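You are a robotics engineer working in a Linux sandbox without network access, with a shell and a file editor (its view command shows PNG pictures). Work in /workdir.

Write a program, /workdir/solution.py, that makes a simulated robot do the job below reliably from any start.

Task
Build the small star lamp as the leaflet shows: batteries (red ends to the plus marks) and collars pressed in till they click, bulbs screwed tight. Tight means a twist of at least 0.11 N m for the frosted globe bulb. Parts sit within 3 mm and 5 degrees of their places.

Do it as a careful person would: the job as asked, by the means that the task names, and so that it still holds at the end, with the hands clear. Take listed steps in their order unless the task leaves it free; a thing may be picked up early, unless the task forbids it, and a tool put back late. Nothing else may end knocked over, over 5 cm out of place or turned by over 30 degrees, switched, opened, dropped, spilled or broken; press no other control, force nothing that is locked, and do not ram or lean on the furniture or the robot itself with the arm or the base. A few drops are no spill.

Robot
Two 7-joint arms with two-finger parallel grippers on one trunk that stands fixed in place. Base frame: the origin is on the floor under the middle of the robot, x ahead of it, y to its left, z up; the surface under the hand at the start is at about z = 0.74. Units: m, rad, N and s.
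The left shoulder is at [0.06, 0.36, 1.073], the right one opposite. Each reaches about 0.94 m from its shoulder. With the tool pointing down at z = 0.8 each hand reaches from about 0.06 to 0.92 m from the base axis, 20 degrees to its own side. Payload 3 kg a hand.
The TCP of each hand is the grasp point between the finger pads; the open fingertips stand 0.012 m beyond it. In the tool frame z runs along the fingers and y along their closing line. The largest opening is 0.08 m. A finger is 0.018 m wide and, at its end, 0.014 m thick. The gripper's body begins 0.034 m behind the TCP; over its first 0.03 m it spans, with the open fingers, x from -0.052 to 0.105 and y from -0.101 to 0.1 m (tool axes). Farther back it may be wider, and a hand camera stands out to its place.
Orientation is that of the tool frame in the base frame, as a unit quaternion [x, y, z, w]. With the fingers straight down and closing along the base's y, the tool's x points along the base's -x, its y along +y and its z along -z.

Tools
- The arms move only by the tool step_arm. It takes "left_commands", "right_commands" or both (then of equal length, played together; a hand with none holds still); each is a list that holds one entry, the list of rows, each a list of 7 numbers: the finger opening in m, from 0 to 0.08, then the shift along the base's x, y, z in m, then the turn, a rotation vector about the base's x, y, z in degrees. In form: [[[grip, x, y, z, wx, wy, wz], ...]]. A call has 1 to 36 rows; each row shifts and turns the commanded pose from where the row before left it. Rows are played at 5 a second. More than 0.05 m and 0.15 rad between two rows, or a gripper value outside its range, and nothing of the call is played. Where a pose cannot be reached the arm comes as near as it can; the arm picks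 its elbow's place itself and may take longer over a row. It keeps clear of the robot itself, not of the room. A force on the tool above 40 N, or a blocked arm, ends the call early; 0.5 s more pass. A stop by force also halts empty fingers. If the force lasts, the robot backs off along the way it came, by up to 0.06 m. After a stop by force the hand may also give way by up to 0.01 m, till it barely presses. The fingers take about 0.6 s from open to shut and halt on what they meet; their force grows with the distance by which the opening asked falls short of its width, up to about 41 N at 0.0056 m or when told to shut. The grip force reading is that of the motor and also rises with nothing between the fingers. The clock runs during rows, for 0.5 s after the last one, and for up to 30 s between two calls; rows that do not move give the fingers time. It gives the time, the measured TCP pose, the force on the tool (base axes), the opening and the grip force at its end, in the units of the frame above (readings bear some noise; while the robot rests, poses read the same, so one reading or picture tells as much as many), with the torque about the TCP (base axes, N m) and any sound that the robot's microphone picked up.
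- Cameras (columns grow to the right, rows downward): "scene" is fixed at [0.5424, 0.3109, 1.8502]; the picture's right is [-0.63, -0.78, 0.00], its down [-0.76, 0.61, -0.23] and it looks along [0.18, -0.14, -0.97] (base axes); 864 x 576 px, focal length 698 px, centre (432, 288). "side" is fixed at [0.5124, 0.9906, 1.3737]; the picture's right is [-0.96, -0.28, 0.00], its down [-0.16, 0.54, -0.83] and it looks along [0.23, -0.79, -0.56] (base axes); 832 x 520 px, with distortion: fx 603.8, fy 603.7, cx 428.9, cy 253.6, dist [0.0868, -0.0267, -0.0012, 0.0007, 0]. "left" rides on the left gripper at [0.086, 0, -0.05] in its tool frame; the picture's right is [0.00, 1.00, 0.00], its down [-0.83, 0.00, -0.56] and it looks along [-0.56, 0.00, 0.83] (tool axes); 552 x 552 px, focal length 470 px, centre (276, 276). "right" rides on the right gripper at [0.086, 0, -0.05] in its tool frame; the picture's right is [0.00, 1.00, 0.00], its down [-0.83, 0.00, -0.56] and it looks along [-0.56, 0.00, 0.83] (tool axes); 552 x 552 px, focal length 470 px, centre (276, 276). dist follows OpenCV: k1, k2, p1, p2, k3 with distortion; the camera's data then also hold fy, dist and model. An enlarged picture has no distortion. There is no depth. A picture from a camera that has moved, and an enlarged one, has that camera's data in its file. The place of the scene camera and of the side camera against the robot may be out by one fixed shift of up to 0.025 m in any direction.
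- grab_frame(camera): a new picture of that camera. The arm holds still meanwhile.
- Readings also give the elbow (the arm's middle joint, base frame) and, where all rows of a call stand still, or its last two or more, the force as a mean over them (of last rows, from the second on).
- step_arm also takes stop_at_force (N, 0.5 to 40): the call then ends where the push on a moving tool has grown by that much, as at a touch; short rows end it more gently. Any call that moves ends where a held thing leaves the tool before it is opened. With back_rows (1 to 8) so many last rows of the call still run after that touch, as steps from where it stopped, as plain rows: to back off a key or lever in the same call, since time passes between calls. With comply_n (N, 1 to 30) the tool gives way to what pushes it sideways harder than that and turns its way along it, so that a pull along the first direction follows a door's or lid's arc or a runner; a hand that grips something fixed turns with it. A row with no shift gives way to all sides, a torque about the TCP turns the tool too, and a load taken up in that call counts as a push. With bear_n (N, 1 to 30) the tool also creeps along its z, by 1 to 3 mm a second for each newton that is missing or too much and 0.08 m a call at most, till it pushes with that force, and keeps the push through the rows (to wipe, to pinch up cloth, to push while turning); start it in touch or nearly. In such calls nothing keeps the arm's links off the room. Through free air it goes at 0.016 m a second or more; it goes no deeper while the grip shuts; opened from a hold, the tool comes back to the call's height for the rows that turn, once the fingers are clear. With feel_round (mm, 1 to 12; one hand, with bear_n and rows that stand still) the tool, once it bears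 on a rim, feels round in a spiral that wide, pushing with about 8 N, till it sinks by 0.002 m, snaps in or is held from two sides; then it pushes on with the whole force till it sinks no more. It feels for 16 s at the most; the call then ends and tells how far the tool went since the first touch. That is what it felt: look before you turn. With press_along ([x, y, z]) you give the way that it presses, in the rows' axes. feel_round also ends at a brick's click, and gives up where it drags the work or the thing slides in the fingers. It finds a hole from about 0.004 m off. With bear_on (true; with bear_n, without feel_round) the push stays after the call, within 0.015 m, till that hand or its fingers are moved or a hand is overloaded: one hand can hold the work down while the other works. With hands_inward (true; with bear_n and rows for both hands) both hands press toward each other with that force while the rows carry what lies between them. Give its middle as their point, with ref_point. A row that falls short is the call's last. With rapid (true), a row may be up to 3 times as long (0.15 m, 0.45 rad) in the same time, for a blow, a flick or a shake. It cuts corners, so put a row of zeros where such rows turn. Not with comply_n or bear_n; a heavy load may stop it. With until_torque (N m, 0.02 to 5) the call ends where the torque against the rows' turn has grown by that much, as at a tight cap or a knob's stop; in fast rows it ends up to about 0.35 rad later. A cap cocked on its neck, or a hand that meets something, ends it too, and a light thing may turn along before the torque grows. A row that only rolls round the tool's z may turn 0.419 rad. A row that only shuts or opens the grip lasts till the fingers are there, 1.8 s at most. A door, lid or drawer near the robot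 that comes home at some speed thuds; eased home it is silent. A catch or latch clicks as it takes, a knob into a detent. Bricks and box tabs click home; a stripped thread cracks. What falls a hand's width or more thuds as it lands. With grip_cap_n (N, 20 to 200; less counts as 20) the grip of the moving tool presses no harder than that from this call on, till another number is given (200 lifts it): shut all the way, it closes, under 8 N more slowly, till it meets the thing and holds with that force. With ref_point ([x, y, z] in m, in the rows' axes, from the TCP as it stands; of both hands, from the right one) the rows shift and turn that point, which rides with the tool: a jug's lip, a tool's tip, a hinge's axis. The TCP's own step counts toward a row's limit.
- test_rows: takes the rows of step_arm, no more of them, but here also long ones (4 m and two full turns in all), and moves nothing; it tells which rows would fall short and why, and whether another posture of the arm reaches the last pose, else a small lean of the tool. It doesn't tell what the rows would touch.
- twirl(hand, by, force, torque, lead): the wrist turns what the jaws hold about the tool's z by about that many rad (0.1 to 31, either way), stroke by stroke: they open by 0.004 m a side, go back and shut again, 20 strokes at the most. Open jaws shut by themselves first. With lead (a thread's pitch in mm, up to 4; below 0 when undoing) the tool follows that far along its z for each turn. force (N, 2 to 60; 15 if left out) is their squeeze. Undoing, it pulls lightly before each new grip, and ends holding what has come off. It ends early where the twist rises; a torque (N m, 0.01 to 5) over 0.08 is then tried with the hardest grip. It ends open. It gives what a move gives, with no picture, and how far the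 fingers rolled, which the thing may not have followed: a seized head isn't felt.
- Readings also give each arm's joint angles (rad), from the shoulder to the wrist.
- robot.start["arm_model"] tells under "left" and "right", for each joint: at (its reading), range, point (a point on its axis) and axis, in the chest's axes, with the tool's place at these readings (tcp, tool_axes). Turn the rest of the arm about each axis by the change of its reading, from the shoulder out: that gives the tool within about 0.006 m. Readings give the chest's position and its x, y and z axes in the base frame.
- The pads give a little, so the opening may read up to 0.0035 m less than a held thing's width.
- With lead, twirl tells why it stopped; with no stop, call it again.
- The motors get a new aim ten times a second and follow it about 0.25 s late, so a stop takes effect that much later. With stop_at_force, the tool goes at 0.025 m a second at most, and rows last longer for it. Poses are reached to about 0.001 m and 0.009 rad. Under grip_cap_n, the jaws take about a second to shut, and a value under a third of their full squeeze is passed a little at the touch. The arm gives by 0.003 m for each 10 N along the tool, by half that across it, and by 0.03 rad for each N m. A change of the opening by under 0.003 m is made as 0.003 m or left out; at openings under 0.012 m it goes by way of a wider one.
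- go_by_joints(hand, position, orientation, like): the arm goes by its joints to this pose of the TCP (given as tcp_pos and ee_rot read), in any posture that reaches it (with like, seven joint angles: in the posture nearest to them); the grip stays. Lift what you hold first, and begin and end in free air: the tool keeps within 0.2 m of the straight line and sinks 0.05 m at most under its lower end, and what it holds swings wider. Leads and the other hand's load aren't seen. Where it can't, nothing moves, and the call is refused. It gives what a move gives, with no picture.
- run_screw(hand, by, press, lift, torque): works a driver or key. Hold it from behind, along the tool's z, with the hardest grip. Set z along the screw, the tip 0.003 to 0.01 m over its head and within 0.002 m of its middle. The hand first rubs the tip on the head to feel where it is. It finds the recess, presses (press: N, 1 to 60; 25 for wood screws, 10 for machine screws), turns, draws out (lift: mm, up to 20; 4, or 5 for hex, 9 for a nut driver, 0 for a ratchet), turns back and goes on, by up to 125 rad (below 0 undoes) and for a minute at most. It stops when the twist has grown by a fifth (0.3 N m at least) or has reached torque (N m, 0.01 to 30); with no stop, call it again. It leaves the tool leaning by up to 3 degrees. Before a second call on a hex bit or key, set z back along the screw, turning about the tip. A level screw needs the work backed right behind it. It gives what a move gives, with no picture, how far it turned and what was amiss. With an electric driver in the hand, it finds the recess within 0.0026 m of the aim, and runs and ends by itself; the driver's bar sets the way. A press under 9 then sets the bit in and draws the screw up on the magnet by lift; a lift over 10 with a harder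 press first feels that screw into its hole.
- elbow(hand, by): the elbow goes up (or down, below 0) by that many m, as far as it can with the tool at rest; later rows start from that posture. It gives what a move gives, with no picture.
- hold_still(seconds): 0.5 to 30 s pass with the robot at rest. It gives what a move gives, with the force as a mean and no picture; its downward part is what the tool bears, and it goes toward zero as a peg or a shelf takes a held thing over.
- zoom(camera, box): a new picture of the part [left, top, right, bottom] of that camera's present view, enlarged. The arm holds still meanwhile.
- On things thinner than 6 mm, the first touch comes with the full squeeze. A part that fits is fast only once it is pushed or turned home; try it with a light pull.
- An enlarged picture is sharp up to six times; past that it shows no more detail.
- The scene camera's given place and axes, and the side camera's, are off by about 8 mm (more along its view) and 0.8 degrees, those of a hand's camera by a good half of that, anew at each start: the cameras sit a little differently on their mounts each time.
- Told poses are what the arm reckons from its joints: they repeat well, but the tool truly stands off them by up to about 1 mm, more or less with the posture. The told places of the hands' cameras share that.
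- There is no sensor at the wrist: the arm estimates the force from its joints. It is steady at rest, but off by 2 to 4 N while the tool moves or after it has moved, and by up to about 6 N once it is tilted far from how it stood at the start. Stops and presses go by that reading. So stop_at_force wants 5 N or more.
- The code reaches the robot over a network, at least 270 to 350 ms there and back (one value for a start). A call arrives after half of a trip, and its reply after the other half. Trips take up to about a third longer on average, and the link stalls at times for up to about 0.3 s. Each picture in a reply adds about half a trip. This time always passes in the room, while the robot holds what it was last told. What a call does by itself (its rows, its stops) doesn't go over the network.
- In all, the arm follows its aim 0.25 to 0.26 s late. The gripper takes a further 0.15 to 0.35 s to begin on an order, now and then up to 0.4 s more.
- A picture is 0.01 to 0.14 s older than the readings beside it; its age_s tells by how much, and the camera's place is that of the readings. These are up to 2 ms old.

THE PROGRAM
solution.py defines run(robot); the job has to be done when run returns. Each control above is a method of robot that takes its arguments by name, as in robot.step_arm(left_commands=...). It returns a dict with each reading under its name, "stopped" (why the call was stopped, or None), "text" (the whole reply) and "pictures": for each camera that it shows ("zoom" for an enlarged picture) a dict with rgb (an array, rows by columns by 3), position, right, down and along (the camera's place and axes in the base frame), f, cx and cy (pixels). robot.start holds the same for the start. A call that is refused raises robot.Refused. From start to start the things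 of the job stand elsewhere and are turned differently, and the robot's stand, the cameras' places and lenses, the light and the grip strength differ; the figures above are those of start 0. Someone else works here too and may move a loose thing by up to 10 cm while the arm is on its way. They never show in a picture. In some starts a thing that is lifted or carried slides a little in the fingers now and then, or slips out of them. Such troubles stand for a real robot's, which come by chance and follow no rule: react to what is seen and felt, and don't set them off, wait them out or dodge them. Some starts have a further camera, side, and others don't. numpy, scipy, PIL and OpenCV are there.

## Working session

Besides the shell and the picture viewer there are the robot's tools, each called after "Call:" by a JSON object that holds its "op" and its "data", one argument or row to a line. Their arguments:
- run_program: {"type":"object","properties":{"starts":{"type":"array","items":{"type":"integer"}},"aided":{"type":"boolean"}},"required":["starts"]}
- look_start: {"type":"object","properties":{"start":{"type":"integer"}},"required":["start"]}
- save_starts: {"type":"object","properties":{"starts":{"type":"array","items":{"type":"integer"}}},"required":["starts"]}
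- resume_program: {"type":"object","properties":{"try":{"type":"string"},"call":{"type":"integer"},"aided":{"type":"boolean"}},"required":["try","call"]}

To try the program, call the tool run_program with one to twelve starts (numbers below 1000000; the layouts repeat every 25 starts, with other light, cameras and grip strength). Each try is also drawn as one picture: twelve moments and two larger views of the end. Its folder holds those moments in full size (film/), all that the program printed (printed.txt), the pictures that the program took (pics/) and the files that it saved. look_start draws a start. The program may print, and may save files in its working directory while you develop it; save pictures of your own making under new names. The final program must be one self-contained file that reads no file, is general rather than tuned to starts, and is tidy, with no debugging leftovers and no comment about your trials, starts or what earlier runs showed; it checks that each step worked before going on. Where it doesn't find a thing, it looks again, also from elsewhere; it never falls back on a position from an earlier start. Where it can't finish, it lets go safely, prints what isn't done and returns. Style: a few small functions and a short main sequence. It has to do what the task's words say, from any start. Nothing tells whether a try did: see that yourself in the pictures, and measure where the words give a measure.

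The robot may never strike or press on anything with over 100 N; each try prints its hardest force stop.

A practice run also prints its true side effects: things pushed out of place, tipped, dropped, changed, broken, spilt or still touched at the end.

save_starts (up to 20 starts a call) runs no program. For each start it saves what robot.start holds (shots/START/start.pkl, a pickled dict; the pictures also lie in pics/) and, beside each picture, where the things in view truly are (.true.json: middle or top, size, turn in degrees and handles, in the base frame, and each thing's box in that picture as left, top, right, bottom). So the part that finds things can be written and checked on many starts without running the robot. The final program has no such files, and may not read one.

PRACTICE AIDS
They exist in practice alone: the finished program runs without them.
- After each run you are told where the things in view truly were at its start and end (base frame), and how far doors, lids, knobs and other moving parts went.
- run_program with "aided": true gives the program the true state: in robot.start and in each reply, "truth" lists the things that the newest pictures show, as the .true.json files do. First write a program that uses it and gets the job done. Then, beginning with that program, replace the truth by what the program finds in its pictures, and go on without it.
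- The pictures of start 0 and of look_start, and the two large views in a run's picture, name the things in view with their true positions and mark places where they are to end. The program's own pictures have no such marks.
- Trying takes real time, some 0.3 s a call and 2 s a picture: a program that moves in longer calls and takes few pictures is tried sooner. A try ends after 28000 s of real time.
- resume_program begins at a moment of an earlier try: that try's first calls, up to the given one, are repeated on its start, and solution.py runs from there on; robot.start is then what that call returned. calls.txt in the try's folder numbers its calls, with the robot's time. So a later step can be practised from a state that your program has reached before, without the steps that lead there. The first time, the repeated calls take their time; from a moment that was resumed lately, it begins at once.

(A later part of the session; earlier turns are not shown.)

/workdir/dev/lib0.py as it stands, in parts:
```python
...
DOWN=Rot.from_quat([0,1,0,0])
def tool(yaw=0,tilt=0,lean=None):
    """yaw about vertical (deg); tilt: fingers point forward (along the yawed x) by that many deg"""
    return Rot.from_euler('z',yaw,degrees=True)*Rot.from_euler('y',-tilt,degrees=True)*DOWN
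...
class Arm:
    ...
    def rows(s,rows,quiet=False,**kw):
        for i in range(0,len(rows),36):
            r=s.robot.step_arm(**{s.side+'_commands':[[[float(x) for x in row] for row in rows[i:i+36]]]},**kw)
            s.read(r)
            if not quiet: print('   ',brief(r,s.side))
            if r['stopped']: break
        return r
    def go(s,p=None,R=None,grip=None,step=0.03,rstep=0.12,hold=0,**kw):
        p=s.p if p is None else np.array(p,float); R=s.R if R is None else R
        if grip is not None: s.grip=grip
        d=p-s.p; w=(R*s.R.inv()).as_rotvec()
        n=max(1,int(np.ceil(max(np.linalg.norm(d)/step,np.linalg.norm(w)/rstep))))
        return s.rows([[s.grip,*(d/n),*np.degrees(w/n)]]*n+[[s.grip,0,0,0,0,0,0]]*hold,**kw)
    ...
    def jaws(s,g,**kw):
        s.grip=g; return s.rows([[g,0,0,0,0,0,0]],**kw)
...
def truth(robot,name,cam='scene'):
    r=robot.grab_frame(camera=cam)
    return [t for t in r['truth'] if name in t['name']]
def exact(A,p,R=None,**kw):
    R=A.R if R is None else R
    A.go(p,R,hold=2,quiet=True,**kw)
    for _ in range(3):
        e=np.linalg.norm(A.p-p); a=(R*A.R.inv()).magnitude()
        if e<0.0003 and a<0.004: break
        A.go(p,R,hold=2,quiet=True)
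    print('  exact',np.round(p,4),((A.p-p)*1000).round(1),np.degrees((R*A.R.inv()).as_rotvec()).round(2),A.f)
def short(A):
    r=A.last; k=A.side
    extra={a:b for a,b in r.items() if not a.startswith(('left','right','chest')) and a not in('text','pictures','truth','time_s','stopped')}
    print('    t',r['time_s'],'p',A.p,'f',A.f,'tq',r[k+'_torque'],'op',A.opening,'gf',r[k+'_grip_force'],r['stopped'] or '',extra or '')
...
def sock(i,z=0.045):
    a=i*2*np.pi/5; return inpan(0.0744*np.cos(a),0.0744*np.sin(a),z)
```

Call:
{"op": "resume_program", "data": {
  "try": "007_start0",
  "call": 242,
  "aided": true
}}

```text
start 0: the program ran to its end; ended at 442 s after 64 calls; force stops 0; side effects: none; picture: runs/009_start0/film.png
truly, at the start (base frame, m): black star pan middle [0.774, 0.147, 0.762], turned -96.0 degrees; copper star face middle [0.763, 0.485, 0.753], turned -68.0 degrees; blue battery middle [0.598, -0.039, 0.753], turned -92.0 degrees; blue battery middle [0.639, -0.041, 0.753], turned -91.0 degrees; brass collar middle [0.708, -0.045, 0.747], turned -114.0 degrees; brass collar middle [0.727, -0.098, 0.747], turned -84.0 degrees; brass collar middle [0.711, -0.206, 0.747], turned -89.0 degrees; brass collar middle [0.628, -0.132, 0.747], turned -114.0 degrees; brass collar middle [0.76, -0.269, 0.747], turned -68.0 degrees; frosted globe bulb middle [0.876, -0.069, 0.773], turned -89.0 degrees; frosted globe bulb middle [0.877, -0.137, 0.773], turned -89.0 degrees; frosted globe bulb middle [0.878, -0.205, 0.773], turned -89.0 degrees; frosted globe bulb middle [0.812, -0.104, 0.773], turned -89.0 degrees; frosted globe bulb middle [0.813, -0.172, 0.773], turned -89.0 degrees; gingerbread fence middle [0.699, -0.397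, 0.77], turned -90.0 degrees; flat-topped fir biscuit middle [0.749, -0.402, 0.785], turned -90.0 degrees
truly, at the end (base frame, m): black star pan middle [0.774, 0.146, 0.762], turned -96.0 degrees; copper star face middle [0.773, 0.147, 0.78], turned -96.0 degrees; brass collar middle [0.792, 0.215, 0.777], turned -75.0 degrees; brass collar middle [0.727, -0.098, 0.747], turned -84.0 degrees; brass collar middle [0.777, 0.075, 0.777], turned -73.0 degrees; brass collar middle [0.628, -0.132, 0.747], turned -114.0 degrees; brass collar middle [0.76, -0.269, 0.747], turned -68.0 degrees; frosted globe bulb middle [0.876, -0.069, 0.773], turned -89.0 degrees; frosted globe bulb middle [0.877, -0.137, 0.773], turned -89.0 degrees; frosted globe bulb middle [0.878, -0.205, 0.773], turned -89.0 degrees; frosted globe bulb middle [0.777, 0.075, 0.801], turned 31.0 degrees; frosted globe bulb middle [0.813, -0.172, 0.773], turned -89.0 degrees; battery rest middle [0.619, -0.04, 0.744], turned -92.0 degrees; bulb stand middle [0.845, -0.138, 0.75], turned -89.0 degrees; gingerbread fence middle [0.699, -0.397, 0.77], turned -90.0 degrees; flat-topped fir biscuit middle [0.749, -0.402, 0.785], turned -90.0 degrees
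1])]
    t 416.4 p [0.7774 0.0752 0.8107] f [-0.9 -0.6  0.7] tq [0.07, -0.08, 0.37] op 0.0328 gf 40.3  
       yaw [-76.51  -0.71   0.17]
    t 418.6 p [0.7774 0.0752 0.8107] f [-1.1 -0.7  0.4] tq [-0.05, -0.25, 0.4] op 0.0328 gf 40.7  
       yaw [-79.7   -0.72   0.15]
    t 420.0 p [0.7772 0.0754 0.8111] f [-0.4 -0.9  0.1] tq [0.11, -0.22, 0.03] op 0.0328 gf 40.2  
       yaw [-8.66e+01 -6.50e-01  2.00e-02]
       [('black s', -96.0, [0.775, 0.146, 0.763]), ('frosted', 108.0, [0.778, 0.075, 0.802])]
    t 421.9 p [0.7769 0.0753 0.8106] f [-0.4 -1.6  0. ] tq [0.21, -0.14, 0.26] op 0.0328 gf 40.7  
       yaw [-9.356e+01 -7.300e-01  6.000e-02]
    t 423.4 p [0.7776 0.0752 0.8105] f [ 0.5 -0.7  0.2] tq [0.04, -0.2, 0.15] op 0.0328 gf 40.4  
       yaw [-1.0055e+02 -7.3000e-01  1.0000e-02]
    t 424.9 p [0.7775 0.0753 0.8109] f [-0.9 -0.6  0.2] tq [0.07, -0.27, 0.15] op 0.0328 gf 40.6  
       yaw [-107.66   -0.8    -0.12]
       [('black s', -96.0, [0.775, 0.146, 0.763]), ('frosted', 86.0, [0.778, 0.075, 0.802])]
    t 427.1 p [0.7772 0.0752 0.8108] f [-1.1 -2.2 -0.5] tq [0.16, -0.27, 0.16] op 0.0328 gf 40.6  
       yaw [-114.5    -0.66   -0.39]
    t 429.3 p [0.7772 0.0757 0.8114] f [-0.3 -0.7 -1.1] tq [-0.12, -0.26, 0.13] op 0.0328 gf 40.3  
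       yaw [-121.69   -0.54   -0.49]
    t 430.8 p [0.7772 0.0753 0.8106] f [-0.5  0.   0. ] tq [-0.06, -0.28, 0.19] op 0.0328 gf 40.3  
       yaw [-128.82   -0.56   -0.37]
       [('black s', -96.0, [0.774, 0.146, 0.763]), ('frosted', 65.0, [0.777, 0.075, 0.802])]
    t 432.7 p [0.777  0.0754 0.8108] f [ 0.5 -1.1 -0.1] tq [-0.22, -0.34, 0.07] op 0.0328 gf 40.5  
       yaw [-135.7    -0.47   -0.55]
    t 434.2 p [0.7765 0.0756 0.8112] f [ 0.2 -1.5 -0.1] tq [-0.14, -0.21, 0.27] op 0.0328 gf 39.9  
       yaw [-142.81   -0.47   -0.69]
    t 435.7 p [0.7772 0.0754 0.8108] f [-0.5 -0.8 -0.2] tq [-0.28, -0.32, 0.12] op 0.0328 gf 40.5  
       yaw [-149.73   -0.29   -0.63]
       [('black s', -96.0, [0.774, 0.146, 0.763]), ('frosted', 45.0, [0.777, 0.075, 0.802])]
    t 437.6 p [0.7767 0.0752 0.8109] f [-1.3 -2.1 -0.4] tq [-0.03, -0.51, 0.31] op 0.0328 gf 40.5  
       yaw [-156.93   -0.23   -0.54]
    t 439.0 p [0.7768 0.0753 0.811 ] f [-0.5 -0.5 -0.6] tq [0.02, -0.12, 0.14] op 0.0328 gf 40.5  
       yaw [-163.68   -0.32   -0.65]
    t 441.2 p [0.7769 0.0754 0.811 ] f [-0.5 -0.6  0. ] tq [-0.07, -0.04, 0.12] op 0.0497 gf 0.0  
       [('black s', -96.0, [0.774, 0.146, 0.762]), ('frosted', 31.0, [0.777, 0.075, 0.801])]
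```

```bash
cd /workdir/runs/009_start0; cut -c1-260 printed.txt
```

```text
  exact [0.7772 0.0756 0.8155] [ 0.4 -0.3 -0.6] [-0.12 -0.4   0.3 ] [-1.8 -0.7  0.9]
time_s: 356.8
left_tcp_pos: [0.7776, 0.0753, 0.8149]
left_ee_rot: [-0.641, 0.768, 0.003, -0.002]
left_ft_force: [-1.8, -0.7, 0.9]
left_mean force: [-1.82, -0.76, 0.84]
left_torque: [0.14, -0.37, 0.18]
left_opening: 0.0462
left_grip_force: 0.2
left_joint angles: [0.433, 1.063, -0.093, 1.068, 0.098, 1.023, 1.728]
left_elbow: [0.35, 0.2338, 1.1551]
right_tcp_pos: [0.601, -0.2004, 0.9007]
right_ee_rot: [-0.267, 0.948, 0.048, 0.168]
right_ft_force: [0.2, 1.9, 1.0]
right_mean force: [0.2, 1.9, 1.0]
right_torque: [-0.48, 0.07, 0.12]
right_opening: 0.0548
right_grip_force: 0.0
right_joint angles: [-0.056, 0.244, 0.339, 2.398, 0.11, 0.176, -0.396]
right_elbow: [0.2129, -0.341, 1.3612]
left joints allow a turn about the tool's z of: [5.76, -0.349]
chest position: [0.0001, 0.0, 1.073]
chest axes: [[1.0, 0.0, 0.0], [0.0, 1.0, 0.0], [0.0, 0.0, 1.0]]
    t 358.7 p [0.7774 0.0754 0.8153] f [-2.  -0.6  1. ] tq [0.08, -0.4, 0.08] op 0.033 gf 40.5  
    t 359.8 p [0.7774 0.0754 0.8152] f [ 0.  -1.   0.5] tq [0.04, 0.02, 0.15] op 0.033 gf 40.3 stopped in row 2 (left hand): the torque grew by the amount asked; the commanded pose is now the measured one {'stopped in row 2 (left hand)': 'the torque grew by th
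    t 363.3 p [0.7772 0.0753 0.8147] f [-0.1  0.4  1. ] tq [-0.03, -0.15, 0.26] op 0.046 gf 0.0  
       [('black s', -96.0, [0.775, 0.147, 0.762]), ('frosted', -84.0, [0.777, 0.076, 0.805])]
    t 365.8 p [0.7773 0.0755 0.8148] f [-0.1  0.5  1. ] tq [-0.02, -0.17, 0.22] op 0.0328 gf 40.6  
    t 369.2 p [0.7774 0.0753 0.8123] f [-1.3 -1.7  0.9] tq [0.08, 0.09, 0.25] op 0.0328 gf 41.4  
    t 373.1 p [0.7773 0.0753 0.8126] f [-0.1  0.1  0.8] tq [0.01, -0.06, 0.07] op 0.0458 gf 0.1  
       [('black s', -96.0, [0.774, 0.147, 0.762]), ('frosted', -23.0, [0.777, 0.076, 0.803])]
    t 375.6 p [0.7773 0.0755 0.8128] f [ 0.  -0.1  0.6] tq [-0.01, -0.18, 0.11] op 0.033 gf 40.9  
    t 376.9 p [0.7774 0.0756 0.8127] f [-0.2 -1.1  0.6] tq [0.22, -0.21, 0.17] op 0.033 gf 41.3 stopped in row 3 (left hand): the torque grew by the amount asked; the commanded pose is now the measured one {'stopped in row 3 (left hand)': 'the torque grew by t
    t 379.0 p [0.7773 0.0753 0.8125] f [-0.2  1.6 -0.1] tq [-0.07, -0.03, 0.06] op 0.0458 gf 0.2  
       [('black s', -96.0, [0.774, 0.147, 0.762]), ('frosted', -46.0, [0.777, 0.076, 0.803])]
    t 381.4 p [0.7774 0.0752 0.8127] f [-0.2  1.6 -0.1] tq [-0.08, -0.06, 0.02] op 0.033 gf 40.8  
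    t 385.4 p [0.7769 0.0753 0.8116] f [-1.7  0.5  1.4] tq [0.01, -0.14, 0.18] op 0.033 gf 41.1  
       [('black s', -96.0, [0.774, 0.147, 0.762]), ('frosted', 174.0, [0.777, 0.076, 0.802])]
    t 387.3 p [0.7769 0.0753 0.8115] f [-1.1 -0.1  0.9] tq [0.22, -0.03, 0.15] op 0.033 gf 40.6  
       yaw [-22.37  -0.25   0.65]
    t 388.8 p [0.7773 0.0753 0.8114] f [-1.1 -0.2  0.5] tq [0.26, -0.24, 0.17] op 0.033 gf 41.1  
       yaw [-25.65  -0.15   0.67]
    t 390.2 p [0.7774 0.0753 0.8114] f [-2.3 -0.4  0.1] tq [0.1, -0.12, 0.13] op 0.033 gf 40.6  
       yaw [-28.82  -0.28   0.64]
       [('black s', -96.0, [0.775, 0.146, 0.762]), ('frosted', 165.0, [0.778, 0.075, 0.802])]
    t 392.2 p [0.7778 0.0756 0.8115] f [1.3 1.8 0.9] tq [0.19, -0.38, 0.03] op 0.033 gf 40.9  
       yaw [-31.57  -0.3    0.63]
    t 393.6 p [0.7774 0.0753 0.8115] f [-0.6  1.2  1.2] tq [0.2, -0.33, 0.17] op 0.033 gf 40.6  
       yaw [-34.8   -0.21   0.66]
    t 395.1 p [0.7778 0.0753 0.8114] f [-2.1 -0.9  0.4] tq [0.31, -0.29, 0.18] op 0.033 gf 40.9  
       yaw [-37.56  -0.33   0.61]
       [('black s', -96.0, [0.775, 0.146, 0.762]), ('frosted', 156.0, [0.778, 0.075, 0.802])]
    t 397.0 p [0.778  0.0753 0.8114] f [ 1.6 -0.2  0.6] tq [0.2, -0.16, 0.16] op 0.033 gf 40.9  
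       yaw [-40.86  -0.35   0.6 ]
    t 398.4 p [0.7777 0.0753 0.8114] f [-0.9 -0.4  1.3] tq [0.0, -0.02, 0.09] op 0.033 gf 40.8  
       yaw [-43.58  -0.47   0.55]
    t 399.8 p [0.7775 0.0752 0.8113] f [-0.4 -1.   1.3] tq [0.02, -0.16, 0.08] op 0.033 gf 41.1  
       yaw [-46.52  -0.44   0.44]
       [('black s', -96.0, [0.775, 0.146, 0.762]), ('frosted', 147.0, [0.778, 0.075, 0.802])]
    t 402.0 p [0.7775 0.0752 0.8113] f [-0.5 -0.2  1.6] tq [-0.01, -0.12, 0.07] op 0.033 gf 40.9  
       yaw [-49.69  -0.4    0.32]
    t 403.5 p [0.7775 0.0752 0.8112] f [ 0.2 -0.1  1.5] tq [-0.09, -0.06, 0.16] op 0.033 gf 40.6  
       yaw [-52.97  -0.46   0.41]
    t 404.9 p [0.7775 0.0753 0.8112] f [ 0.  -0.5  1.1] tq [0.02, -0.17, 0.05] op 0.033 gf 40.7  
       yaw [-55.69  -0.57   0.35]
       [('black s', -96.0, [0.775, 0.146, 0.762]), ('frosted', 138.0, [0.778, 0.075, 0.802])]
    t 406.8 p [0.7776 0.0753 0.8111] f [-0.5 -0.5  1.1] tq [0.15, -0.07, 0.32] op 0.033 gf 40.4  
       yaw [-58.41  -0.58   0.33]
    t 408.2 p [0.7776 0.0753 0.8111] f [-0.5 -0.6  0.9] tq [0.02, -0.09, 0.17] op 0.0328 gf 40.1  
       yaw [-61.69  -0.59   0.32]
    t 409.6 p [0.7776 0.0753 0.811 ] f [-0.1 -0.3  0.6] tq [0.23, -0.02, 0.16] op 0.0328 gf 40.5  
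       yaw [-64.52  -0.54   0.2 ]
       [('black s', -96.0, [0.775, 0.146, 0.762]), ('frosted', 130.0, [0.778, 0.075, 0.802])]
    t 411.6 p [0.7776 0.0753 0.811 ] f [-0.1  0.1  0.3] tq [0.1, -0.08, 0.17] op 0.0328 gf 40.7  
       yaw [-67.41  -0.6    0.29]
    t 413.0 p [0.7774 0.0752 0.8108] f [ 0.1 -0.1  0.7] tq [0.09, -0.07, 0.15] op 0.0328 gf 40.1  
       yaw [-70.72  -0.55   0.17]
    t 414.5 p [0.7774 0.0752 0.8108] f [-0.6 -0.5  0.3] tq [0.09, -0.05, 0.21] op 0.0328 gf 40.6  
       yaw [-73.74  -0.71   0.18]
       [('black s', -96.0, [0.775, 0.146, 0.762]), ('frosted', 120.0, [0.778, 0.075, 0.801])]
    t 416.4 p [0.7774 0.0752 0.8107] f [-0.9 -0.6  0.7] tq [0.07, -0.08, 0.37] op 0.0328 gf 40.3  
       yaw [-76.51  -0.71   0.17]
    t 418.6 p [0.7774 0.0752 0.8107] f [-1.1 -0.7  0.4] tq [-0.05, -0.25, 0.4] op 0.0328 gf 40.7  
       yaw [-79.7   -0.72   0.15]
    t 420.0 p [0.7772 0.0754 0.8111] f [-0.4 -0.9  0.1] tq [0.11, -0.22, 0.03] op 0.0328 gf 40.2  
       yaw [-8.66e+01 -6.50e-01  2.00e-02]
       [('black s', -96.0, [0.775, 0.146, 0.763]), ('frosted', 108.0, [0.778, 0.075, 0.802])]
    t 421.9 p [0.7769 0.0753 0.8106] f [-0.4 -1.6  0. ] tq [0.21, -0.14, 0.26] op 0.0328 gf 40.7  
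       yaw [-9.356e+01 -7.300e-01  6.000e-02]
    t 423.4 p [0.7776 0.0752 0.8105] f [ 0.5 -0.7  0.2] tq [0.04, -0.2, 0.15] op 0.0328 gf 40.4  
       yaw [-1.0055e+02 -7.3000e-01  1.0000e-02]
    t 424.9 p [0.7775 0.0753 0.8109] f [-0.9 -0.6  0.2] tq [0.07, -0.27, 0.15] op 0.0328 gf 40.6  
       yaw [-107.66   -0.8    -0.12]
       [('black s', -96.0, [0.775, 0.146, 0.763]), ('frosted', 86.0, [0.778, 0.075, 0.802])]
    t 427.1 p [0.7772 0.0752 0.8108] f [-1.1 -2.2 -0.5] tq [0.16, -0.27, 0.16] op 0.0328 gf 40.6  
       yaw [-114.5    -0.66   -0.39]
    t 429.3 p [0.7772 0.0757 0.8114] f [-0.3 -0.7 -1.1] tq [-0.12, -0.26, 0.13] op 0.0328 gf 40.3  
       yaw [-121.69   -0.54   -0.49]
    t 430.8 p [0.7772 0.0753 0.8106] f [-0.5  0.   0. ] tq [-0.06, -0.28, 0.19] op 0.0328 gf 40.3  
       yaw [-128.82   -0.56   -0.37]
       [('black s', -96.0, [0.774, 0.146, 0.763]), ('frosted', 65.0, [0.777, 0.075, 0.802])]
    t 432.7 p [0.777  0.0754 0.8108] f [ 0.5 -1.1 -0.1] tq [-0.22, -0.34, 0.07] op 0.0328 gf 40.5  
       yaw [-135.7    -0.47   -0.55]
    t 434.2 p [0.7765 0.0756 0.8112] f [ 0.2 -1.5 -0.1] tq [-0.14, -0.21, 0.27] op 0.0328 gf 39.9  
       yaw [-142.81   -0.47   -0.69]
    t 435.7 p [0.7772 0.0754 0.8108] f [-0.5 -0.8 -0.2] tq [-0.28, -0.32, 0.12] op 0.0328 gf 40.5  
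       yaw [-149.73   -0.29   -0.63]
       [('black s', -96.0, [0.774, 0.146, 0.763]), ('frosted', 45.0, [0.777, 0.075, 0.802])]
    t 437.6 p [0.7767 0.0752 0.8109] f [-1.3 -2.1 -0.4] tq [-0.03, -0.51, 0.31] op 0.0328 gf 40.5  
       yaw [-156.93   -0.23   -0.54]
    t 439.0 p [0.7768 0.0753 0.811 ] f [-0.5 -0.5 -0.6] tq [0.02, -0.12, 0.14] op 0.0328 gf 40.5  
       yaw [-163.68   -0.32   -0.65]
    t 441.2 p [0.7769 0.0754 0.811 ] f [-0.5 -0.6  0. ] tq [-0.07, -0.04, 0.12] op 0.0497 gf 0.0  
       [('black s', -96.0, [0.774, 0.146, 0.762]), ('frosted', 31.0, [0.777, 0.075, 0.801])]
```

```bash
cd /workdir/dev; cat > e7.py <<'E'
import time
def run(robot):
    T0=time.time(); print('wall start',time.strftime('%H:%M:%S'))
    L=Arm(robot,'left')
    def tr():
        t=time.time(); T=truth(robot,'','left'); print('      ',[(t['name'][:7],t['yaw'],t['centre']) for t in T if t['centre'][1]>0 and ('bulb' in t['name'] or 'pan' in t['name'])],'wall',round(time.time()-T0,1),'pic',round(time.time()-t,1))
    s=sock(4,0.0755)
    L.go(s+[0,0,0.07],tool(80),grip=0.046,quiet=True); exact(L,s,tool(80),step=0.02); tr()
    Z=[0,0,0,0,0,0]
    for k in range(3):
        L.rows([[0.0]+Z]+[[0,0,0,-0.00282*23/360,0,0,-23]]*13+[[0.046]+Z]+[[0.046,0,0,0,0,0,23]]*13,quiet=True); short(L); tr()
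    L.rows([[0.0]+Z]+[[0,0,0,-0.00282*20/360,0,0,-20]]*7+[[0]+Z]*2,quiet=True); short(L); tr()
    for i in range(20):
        d=4 if i<16 else 8
        L.rows([[0,0,0,0,0,0,-d/2]]*2+[[0]+Z]*2,quiet=True); short(L); print('       yaw',(L.R*DOWN.inv()).as_euler('zyx',degrees=True).round(2))
        tr()
    L.jaws(0.05,quiet=True); short(L); tr()
    print('wall end',time.strftime('%H:%M:%S'))
E
cat lib0.py e7.py > ../solution.py
```

```text
(no output)
```

Call:
{"op": "resume_program", "data": {
  "try": "007_start0",
  "call": 242,
  "aided": true
}}

```text
start 0: the program ran to its end; ended at 429 s after 56 calls; force stops 0; side effects: none; picture: runs/010_start0/film.png
truly, at the start (base frame, m): black star pan middle [0.774, 0.147, 0.762], turned -96.0 degrees; copper star face middle [0.763, 0.485, 0.753], turned -68.0 degrees; blue battery middle [0.598, -0.039, 0.753], turned -92.0 degrees; blue battery middle [0.639, -0.041, 0.753], turned -91.0 degrees; brass collar middle [0.708, -0.045, 0.747], turned -114.0 degrees; brass collar middle [0.727, -0.098, 0.747], turned -84.0 degrees; brass collar middle [0.711, -0.206, 0.747], turned -89.0 degrees; brass collar middle [0.628, -0.132, 0.747], turned -114.0 degrees; brass collar middle [0.76, -0.269, 0.747], turned -68.0 degrees; frosted globe bulb middle [0.876, -0.069, 0.773], turned -89.0 degrees; frosted globe bulb middle [0.877, -0.137, 0.773], turned -89.0 degrees; frosted globe bulb middle [0.878, -0.205, 0.773], turned -89.0 degrees; frosted globe bulb middle [0.812, -0.104, 0.773], turned -89.0 degrees; frosted globe bulb middle [0.813, -0.172, 0.773], turned -89.0 degrees; gingerbread fence middle [0.699, -0.397, 0.77], turned -90.0 degrees; flat-topped fir biscuit middle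 [0.749, -0.402, 0.785], turned -90.0 degrees
truly, at the end (base frame, m): black star pan middle [0.831, 0.122, 0.762], turned -147.0 degrees; copper star face middle [0.831, 0.124, 0.78], turned -147.0 degrees; brass collar middle [0.896, 0.152, 0.777], turned -126.0 degrees; brass collar middle [0.727, -0.098, 0.747], turned -84.0 degrees; brass collar middle [0.778, 0.076, 0.777], turned -124.0 degrees; brass collar middle [0.628, -0.132, 0.747], turned -114.0 degrees; brass collar middle [0.76, -0.269, 0.747], turned -68.0 degrees; frosted globe bulb middle [0.876, -0.069, 0.773], turned -89.0 degrees; frosted globe bulb middle [0.877, -0.137, 0.773], turned -89.0 degrees; frosted globe bulb middle [0.878, -0.205, 0.773], turned -89.0 degrees; frosted globe bulb middle [0.778, 0.076, 0.797], turned -128.0 degrees; frosted globe bulb middle [0.813, -0.172, 0.773], turned -89.0 degrees; battery rest middle [0.619, -0.04, 0.744], turned -92.0 degrees; bulb stand middle [0.845, -0.138, 0.75], turned -89.0 degrees; gingerbread fence middle [0.699, -0.397, 0.77], turned -90.0 degrees; flat-topped fir biscuit middle [0.749, -0.402, 0.785], turned -90.0 degrees
6.8 pic 2.9
    t 409.4 p [0.7775 0.0759 0.8065] f [-2.1  0.   1.1] tq [0.34, -0.1, 0.65] op 0.0328 gf 41.6  
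       yaw [-1.0709e+02 -9.0000e-02  7.0000e-02]
       [('black s', -100.0, [0.78, 0.147, 0.762]), ('frosted', -81.0, [0.777, 0.076, 0.797])] wall 301.5 pic 2.8
    t 411.6 p [0.7777 0.0755 0.8065] f [-3.6  0.8  0.8] tq [0.11, -0.17, 0.69] op 0.0328 gf 40.8  
       yaw [-111.09   -0.19    0.13]
       [('black s', -104.0, [0.785, 0.146, 0.762]), ('frosted', -85.0, [0.778, 0.076, 0.797])] wall 315.8 pic 2.8
    t 413.6 p [0.7778 0.0757 0.8065] f [-0.9 -0.6  0.3] tq [0.0, 0.0, 0.7] op 0.0328 gf 40.8  
       yaw [-115.32   -0.28   -0.23]
       [('black s', -108.0, [0.79, 0.146, 0.762]), ('frosted', -88.0, [0.778, 0.076, 0.797])] wall 330.1 pic 2.9
    t 415.7 p [0.7779 0.0755 0.8065] f [-1.7  0.7  0.6] tq [0.16, -0.11, 0.56] op 0.0328 gf 41.1  
       yaw [-119.43   -0.12   -0.2 ]
       [('black s', -112.0, [0.795, 0.145, 0.762]), ('frosted', -92.0, [0.778, 0.076, 0.797])] wall 344.4 pic 2.9
    t 417.8 p [0.7778 0.0755 0.8065] f [-0.2 -0.6  0.3] tq [0.04, -0.26, 0.65] op 0.0328 gf 41.1  
       yaw [-123.64   -0.21   -0.15]
       [('black s', -116.0, [0.799, 0.143, 0.762]), ('frosted', -96.0, [0.778, 0.076, 0.797])] wall 358.4 pic 2.9
    t 419.9 p [0.7776 0.0755 0.8065] f [-1.6 -0.2  0.7] tq [0.08, -0.16, 0.59] op 0.0328 gf 40.5  
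       yaw [-131.23   -0.2    -0.16]
       [('black s', -123.0, [0.808, 0.14, 0.762]), ('frosted', -104.0, [0.778, 0.076, 0.797])] wall 373.2 pic 3.6
    t 422.1 p [0.7779 0.076  0.8065] f [-1.   2.2  0.6] tq [0.16, -0.17, 0.81] op 0.0328 gf 41.1  
       yaw [-139.29   -0.37   -0.35]
       [('black s', -131.0, [0.817, 0.136, 0.762]), ('frosted', -112.0, [0.778, 0.076, 0.797])] wall 388.4 pic 3.1
    t 424.2 p [0.7776 0.0745 0.8064] f [-1.1 -0.6  0.8] tq [0.16, -0.16, 0.49] op 0.0328 gf 40.9  
       yaw [-147.73   -0.35   -0.38]
       [('black s', -140.0, [0.825, 0.128, 0.762]), ('frosted', -120.0, [0.778, 0.075, 0.797])] wall 403.0 pic 2.6
    t 426.2 p [0.7774 0.0756 0.8064] f [-0.2  1.5  0.2] tq [0.14, 0.03, 0.64] op 0.0328 gf 40.8  
       yaw [-155.4    -0.3    -0.29]
       [('black s', -147.0, [0.831, 0.122, 0.762]), ('frosted', -128.0, [0.778, 0.076, 0.797])] wall 417.4 pic 3.2
    t 428.1 p [0.7774 0.0754 0.8064] f [-0.4 -0.2  0. ] tq [0.16, -0.07, 0.14] op 0.0497 gf 0.1  
       [('black s', -147.0, [0.831, 0.122, 0.762]), ('frosted', -128.0, [0.778, 0.076, 0.797])] wall 427.7 pic 1.9
wall end 17:14:57
```

```bash
cd /workdir/runs/010_start0; cut -c1-200 printed.txt | head -50
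```

```text
wall start 17:07:50
  exact [0.7772 0.0756 0.8155] [ 0.4 -0.3 -0.6] [-0.12 -0.4   0.3 ] [-1.8 -0.7  0.9]
       [('black s', -96.0, [0.774, 0.147, 0.762]), ('frosted', -76.0, [0.777, 0.076, 0.806])] wall 22.4 pic 1.7
    t 364.5 p [0.7782 0.0753 0.8123] f [ 0.8 -0.2  0.2] tq [0.01, 0.08, 0.17] op 0.046 gf 0.0  
       [('black s', -96.0, [0.774, 0.146, 0.762]), ('frosted', -16.0, [0.777, 0.075, 0.803])] wall 54.4 pic 2.5
    t 372.2 p [0.7773 0.0746 0.81  ] f [ 0.  -0.6  0.5] tq [0.04, -0.23, 0.06] op 0.046 gf 0.0  
       [('black s', -96.0, [0.775, 0.146, 0.762]), ('frosted', 45.0, [0.778, 0.075, 0.801])] wall 86.3 pic 1.9
    t 380.1 p [0.7776 0.0751 0.8077] f [-0.3 -0.2 -0.1] tq [0.1, -0.06, 0.27] op 0.0458 gf 0.0  
       [('black s', -96.0, [0.774, 0.146, 0.762]), ('frosted', 105.0, [0.777, 0.075, 0.799])] wall 117.7 pic 1.7
    t 383.8 p [0.7775 0.0745 0.8069] f [-2.3 -1.7  3.8] tq [0.13, -0.09, 0.17] op 0.0328 gf 40.5  
       [('black s', -96.0, [0.775, 0.146, 0.762]), ('frosted', -35.0, [0.777, 0.075, 0.797])] wall 139.7 pic 4.3
    t 386.0 p [0.7775 0.0745 0.8068] f [-2.3 -2.1  4.4] tq [0.06, -0.11, 0.23] op 0.0328 gf 41.3  
       yaw [-64.42   0.    -0.  ]
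       [('black s', -96.0, [0.775, 0.146, 0.762]), ('frosted', -39.0, [0.777, 0.075, 0.797])] wall 153.1 pic 2.8
    t 388.1 p [0.7775 0.0745 0.8068] f [-2.2 -1.5  4.2] tq [0.12, 0.02, 0.14] op 0.0328 gf 40.9  
       yaw [-68.08   0.    -0.  ]
       [('black s', -96.0, [0.775, 0.146, 0.762]), ('frosted', -42.0, [0.777, 0.075, 0.797])] wall 166.0 pic 3.0
    t 390.1 p [0.7775 0.0745 0.8068] f [-2.6 -2.3  4.2] tq [0.18, -0.03, 0.19] op 0.0328 gf 40.9  
       yaw [-72.18   0.    -0.  ]
       [('black s', -96.0, [0.775, 0.146, 0.762]), ('frosted', -47.0, [0.777, 0.075, 0.797])] wall 179.3 pic 3.4
    t 392.4 p [0.7774 0.0745 0.8067] f [-3.  -2.7  4.6] tq [0.22, -0.11, 0.03] op 0.0328 gf 41.0  
       yaw [-76.35   0.    -0.  ]
       [('black s', -96.0, [0.775, 0.146, 0.762]), ('frosted', -51.0, [0.777, 0.075, 0.797])] wall 192.9 pic 3.0
    t 394.5 p [0.7774 0.0745 0.8067] f [-2.4 -2.5  2. ] tq [0.05, -0.04, 0.18] op 0.0328 gf 40.6  
       yaw [-80.18   0.    -0.  ]
       [('black s', -96.0, [0.775, 0.146, 0.762]), ('frosted', -55.0, [0.777, 0.075, 0.797])] wall 206.1 pic 3.2
    t 396.7 p [0.7774 0.0745 0.8067] f [-1.9 -2.3  2.2] tq [-0.01, -0.02, 0.22] op 0.0328 gf 41.0  
       yaw [-84.16   0.    -0.  ]
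       [('black s', -96.0, [0.775, 0.146, 0.762]), ('frosted', -59.0, [0.777, 0.075, 0.797])] wall 219.6 pic 3.1
    t 398.8 p [0.7774 0.0745 0.8067] f [-2.2 -2.   2.7] tq [-0.13, 0.05, 0.35] op 0.0328 gf 40.6  
       yaw [-88.22   0.    -0.  ]
       [('black s', -96.0, [0.775, 0.146, 0.762]), ('frosted', -63.0, [0.777, 0.075, 0.797])] wall 232.7 pic 3.0
    t 400.9 p [0.7774 0.0745 0.8066] f [-2.2 -2.2  2.1] tq [-0.06, -0.15, 0.28] op 0.0328 gf 41.6  
       yaw [-91.78   0.    -0.  ]
       [('black s', -96.0, [0.775, 0.146, 0.762]), ('frosted', -66.0, [0.777, 0.075, 0.797])] wall 245.6 pic 2.8
    t 403.0 p [0.7774 0.0745 0.8066] f [-2.7 -2.4  1.5] tq [0.09, -0.23, 0.25] op 0.0328 gf 41.1  
       yaw [-96.   0.  -0.]
       [('black s', -96.0, [0.775, 0.146, 0.762]), ('frosted', -70.0, [0.777, 0.075, 0.797])] wall 259.4 pic 3.5
    t 405.2 p [0.7774 0.0745 0.8066] f [-3.2 -3.3  1.9] tq [0.3, -0.11, 0.21] op 0.0328 gf 41.0  
       yaw [-100.14    0.     -0.  ]
       [('black s', -96.0, [0.775, 0.146, 0.762]), ('frosted', -74.0, [0.777, 0.075, 0.797])] wall 273.1 pic 3.6
    t 407.3 p [0.7774 0.0755 0.8065] f [-4.7 -1.6  2.1] tq [0.3, -0.18, 0.8] op 0.0328 gf 41.3  
       yaw [-1.0324e+02 -9.0000e-02  7.0000e-02]
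       [('black s', -97.0, [0.776, 0.147, 0.762]), ('frosted', -77.0, [0.777, 0.076, 0.797])] wall 286.8 pic 2.9
    t 409.4 p [0.7775 0.0759 0.8065] f [-2.1  0.   1.1] tq [0.34, -0.1, 0.65] op 0.0328 gf 41.6  
       yaw [-1.0709e+02 -9.0000e-02  7.0000e-02]
       [('black s', -100.0, [0.78, 0.147, 0.762]), ('frosted', -81.0, [0.777, 0.076, 0.797])] wall 301.5 pic 2.8
    t 411.6 p [0.7777 0.0755 0.8065] f [-3.6  0.8  0.8] tq [0.11, -0.17, 0.69] op 0.0328 gf 40.8  
       yaw [-111.09   -0.19    0.13]
       [('black s', -104.0, [0.785, 0.146, 0.762]), ('frosted', -85.0, [0.778, 0.076, 0.797])] wall 315.8 pic 2.8
```

```bash
cd /workdir; ls; ls dev runs; cat dev/lib0.py; cat dev/geo.py
```

```text
dev
pics
runs
shots
solution.py
start0
view
dev:
e1.py
e2.py
e3.py
e4.py
e5.py
e6.py
e7.py
fit0.py
geo.py
lib0.py
m1.py
m2.py
mont.py
ov0.py
x0.npy

runs:
003_start0
004_start0
005_start0
006_start0
007_start0
008_start0
009_start0
010_start0
import numpy as np, pickle, cv2
from scipy.spatial.transform import Rotation as Rot
DOWN=Rot.from_quat([0,1,0,0])
def tool(yaw=0,tilt=0,lean=None):
    """yaw about vertical (deg); tilt: fingers point forward (along the yawed x) by that many deg"""
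    return Rot.from_euler('z',yaw,degrees=True)*Rot.from_euler('y',-tilt,degrees=True)*DOWN
LOG=[]
def brief(r,side):
    t=[l for l in r['text'].split('\n') if not l.startswith(('chest','left_joint','right_joint','left_elbow','right_elbow','left joints','right joints', 'right_' if side=='left' else 'left_'))]
    return ' | '.join(t)
class Arm:
    def __init__(s,robot,side):
        s.robot=robot; s.side=side; s.read(robot.start); s.grip=min(0.08,s.opening)
    def read(s,r):
        k=s.side
        s.p=np.array(r[k+'_tcp_pos']); s.R=Rot.from_quat(r[k+'_ee_rot']); s.opening=r[k+'_opening']; s.f=np.array(r[k+'_ft_force']); s.last=r
    def rows(s,rows,quiet=False,**kw):
        for i in range(0,len(rows),36):
            r=s.robot.step_arm(**{s.side+'_commands':[[[float(x) for x in row] for row in rows[i:i+36]]]},**kw)
            s.read(r)
            if not quiet: print('   ',brief(r,s.side))
            if r['stopped']: break
        return r
    def go(s,p=None,R=None,grip=None,step=0.03,rstep=0.12,hold=0,**kw):
        p=s.p if p is None else np.array(p,float); R=s.R if R is None else R
        if grip is not None: s.grip=grip
        d=p-s.p; w=(R*s.R.inv()).as_rotvec()
        n=max(1,int(np.ceil(max(np.linalg.norm(d)/step,np.linalg.norm(w)/rstep))))
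        return s.rows([[s.grip,*(d/n),*np.degrees(w/n)]]*n+[[s.grip,0,0,0,0,0,0]]*hold,**kw)
    def by(s,d,**kw): return s.go(s.p+np.array(d),**kw)
    def jaws(s,g,**kw):
        s.grip=g; return s.rows([[g,0,0,0,0,0,0]],**kw)
    def pic(s,name,box=None,cam=None):
        r=s.robot.grab_frame(camera=cam or s.side) if box is None else s.robot.zoom(camera=cam or s.side,box=box)
        p=dict(r['pictures']['zoom' if box else (cam or s.side)]); p['tcp']=s.p.copy(); p['quat']=s.R.as_quat(); p['truth']=r.get('truth'); p['opening']=s.opening
        pickle.dump(p,open(name+'.pkl','wb')); cv2.imwrite(name+'.png',p['rgb'][...,::-1]); return p
def truth(robot,name,cam='scene'):
    r=robot.grab_frame(camera=cam)
    return [t for t in r['truth'] if name in t['name']]
def exact(A,p,R=None,**kw):
    R=A.R if R is None else R
    A.go(p,R,hold=2,quiet=True,**kw)
    for _ in range(3):
        e=np.linalg.norm(A.p-p); a=(R*A.R.inv()).magnitude()
        if e<0.0003 and a<0.004: break
        A.go(p,R,hold=2,quiet=True)
    print('  exact',np.round(p,4),((A.p-p)*1000).round(1),np.degrees((R*A.R.inv()).as_rotvec()).round(2),A.f)
def short(A):
    r=A.last; k=A.side
    extra={a:b for a,b in r.items() if not a.startswith(('left','right','chest')) and a not in('text','pictures','truth','time_s','stopped')}
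    print('    t',r['time_s'],'p',A.p,'f',A.f,'tq',r[k+'_torque'],'op',A.opening,'gf',r[k+'_grip_force'],r['stopped'] or '',extra or '')
def probe(A,dz,n,fmax=30,**kw):
    for i in range(n):
        A.rows([[A.grip,0,0,dz,0,0,0],[A.grip,0,0,0,0,0,0],[A.grip,0,0,0,0,0,0]],quiet=True,**kw); short(A)
        if A.last['stopped'] or abs(A.f[2])>fmax: break
PANC=np.array([0.7613,0.1483]); PANA=-0.0988
def inpan(x,y,z):
    c,s=np.cos(PANA),np.sin(PANA); return np.array([PANC[0]+c*x-s*y,PANC[1]+s*x+c*y,0.74+z])
def sock(i,z=0.045):
    a=i*2*np.pi/5; return inpan(0.0744*np.cos(a),0.0744*np.sin(a),z)
import numpy as np, pickle, cv2
from scipy.spatial.transform import Rotation as Rot
from scipy.optimize import least_squares
from scipy.ndimage import map_coordinates, gaussian_filter
def load(f): return pickle.load(open(f,'rb'))
def campose(p,he=np.zeros(6)):
    A=np.array([p['right'],p['down'],p['along']]).T
    u,_,vt=np.linalg.svd(A); A=u@vt
    return p['position']+A@he[:3], A@Rot.from_rotvec(he[3:6]).as_matrix()
def proj(p,X,he=np.zeros(6)):
    c,A=campose(p,he); q=(np.asarray(X)-c)@A
    return q[...,:2]/q[...,2:]*p['f']+[p['cx'],p['cy']]
def ray(p,uv,he=np.zeros(6)):
    c,A=campose(p,he); uv=np.asarray(uv,float)
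    d=np.concatenate([(uv-[p['cx'],p['cy']])/p['f'],np.ones(uv.shape[:-1]+(1,))],-1)@A.T
    return c,d
def onplane(p,uv,z,he=np.zeros(6)):
    c,d=ray(p,uv,he); return c+d*((z-c[2])/d[...,2:])
def edge(img,uv,n,reach,sign=1):
    t=np.arange(-reach,reach+.01,0.5)
    P=uv[:,None]+n[:,None]*t[None,:,None]-0.5
    v=map_coordinates(img,[P[...,1],P[...,0]],order=1,mode='nearest')
    g=np.gradient(v,axis=1)*2
    g=np.abs(g) if sign==0 else g*sign
    k=np.clip(g.argmax(1),1,len(t)-2); i=np.arange(len(k))
    a,b,c=g[i,k-1],g[i,k],g[i,k+1]
    off=t[k]+0.5*np.clip(0.5*(a-c)/np.minimum(a-2*b+c,-1e-6),-1,1)
    return uv+n*off[:,None],b
def ortho(p,he,c,z,half,res,yaw=0):
    g=np.arange(-half,half,res); U,V=np.meshgrid(g,g)
    cs,sn=np.cos(yaw),np.sin(yaw)
    X=np.stack([c[0]+cs*U+sn*V,c[1]+sn*U-cs*V,np.full_like(U,z)],-1)
    uv=(proj(p,X,he)-0.5).astype(np.float32)
    return cv2.remap(p['rgb'],uv[...,0],uv[...,1],cv2.INTER_CUBIC)
```

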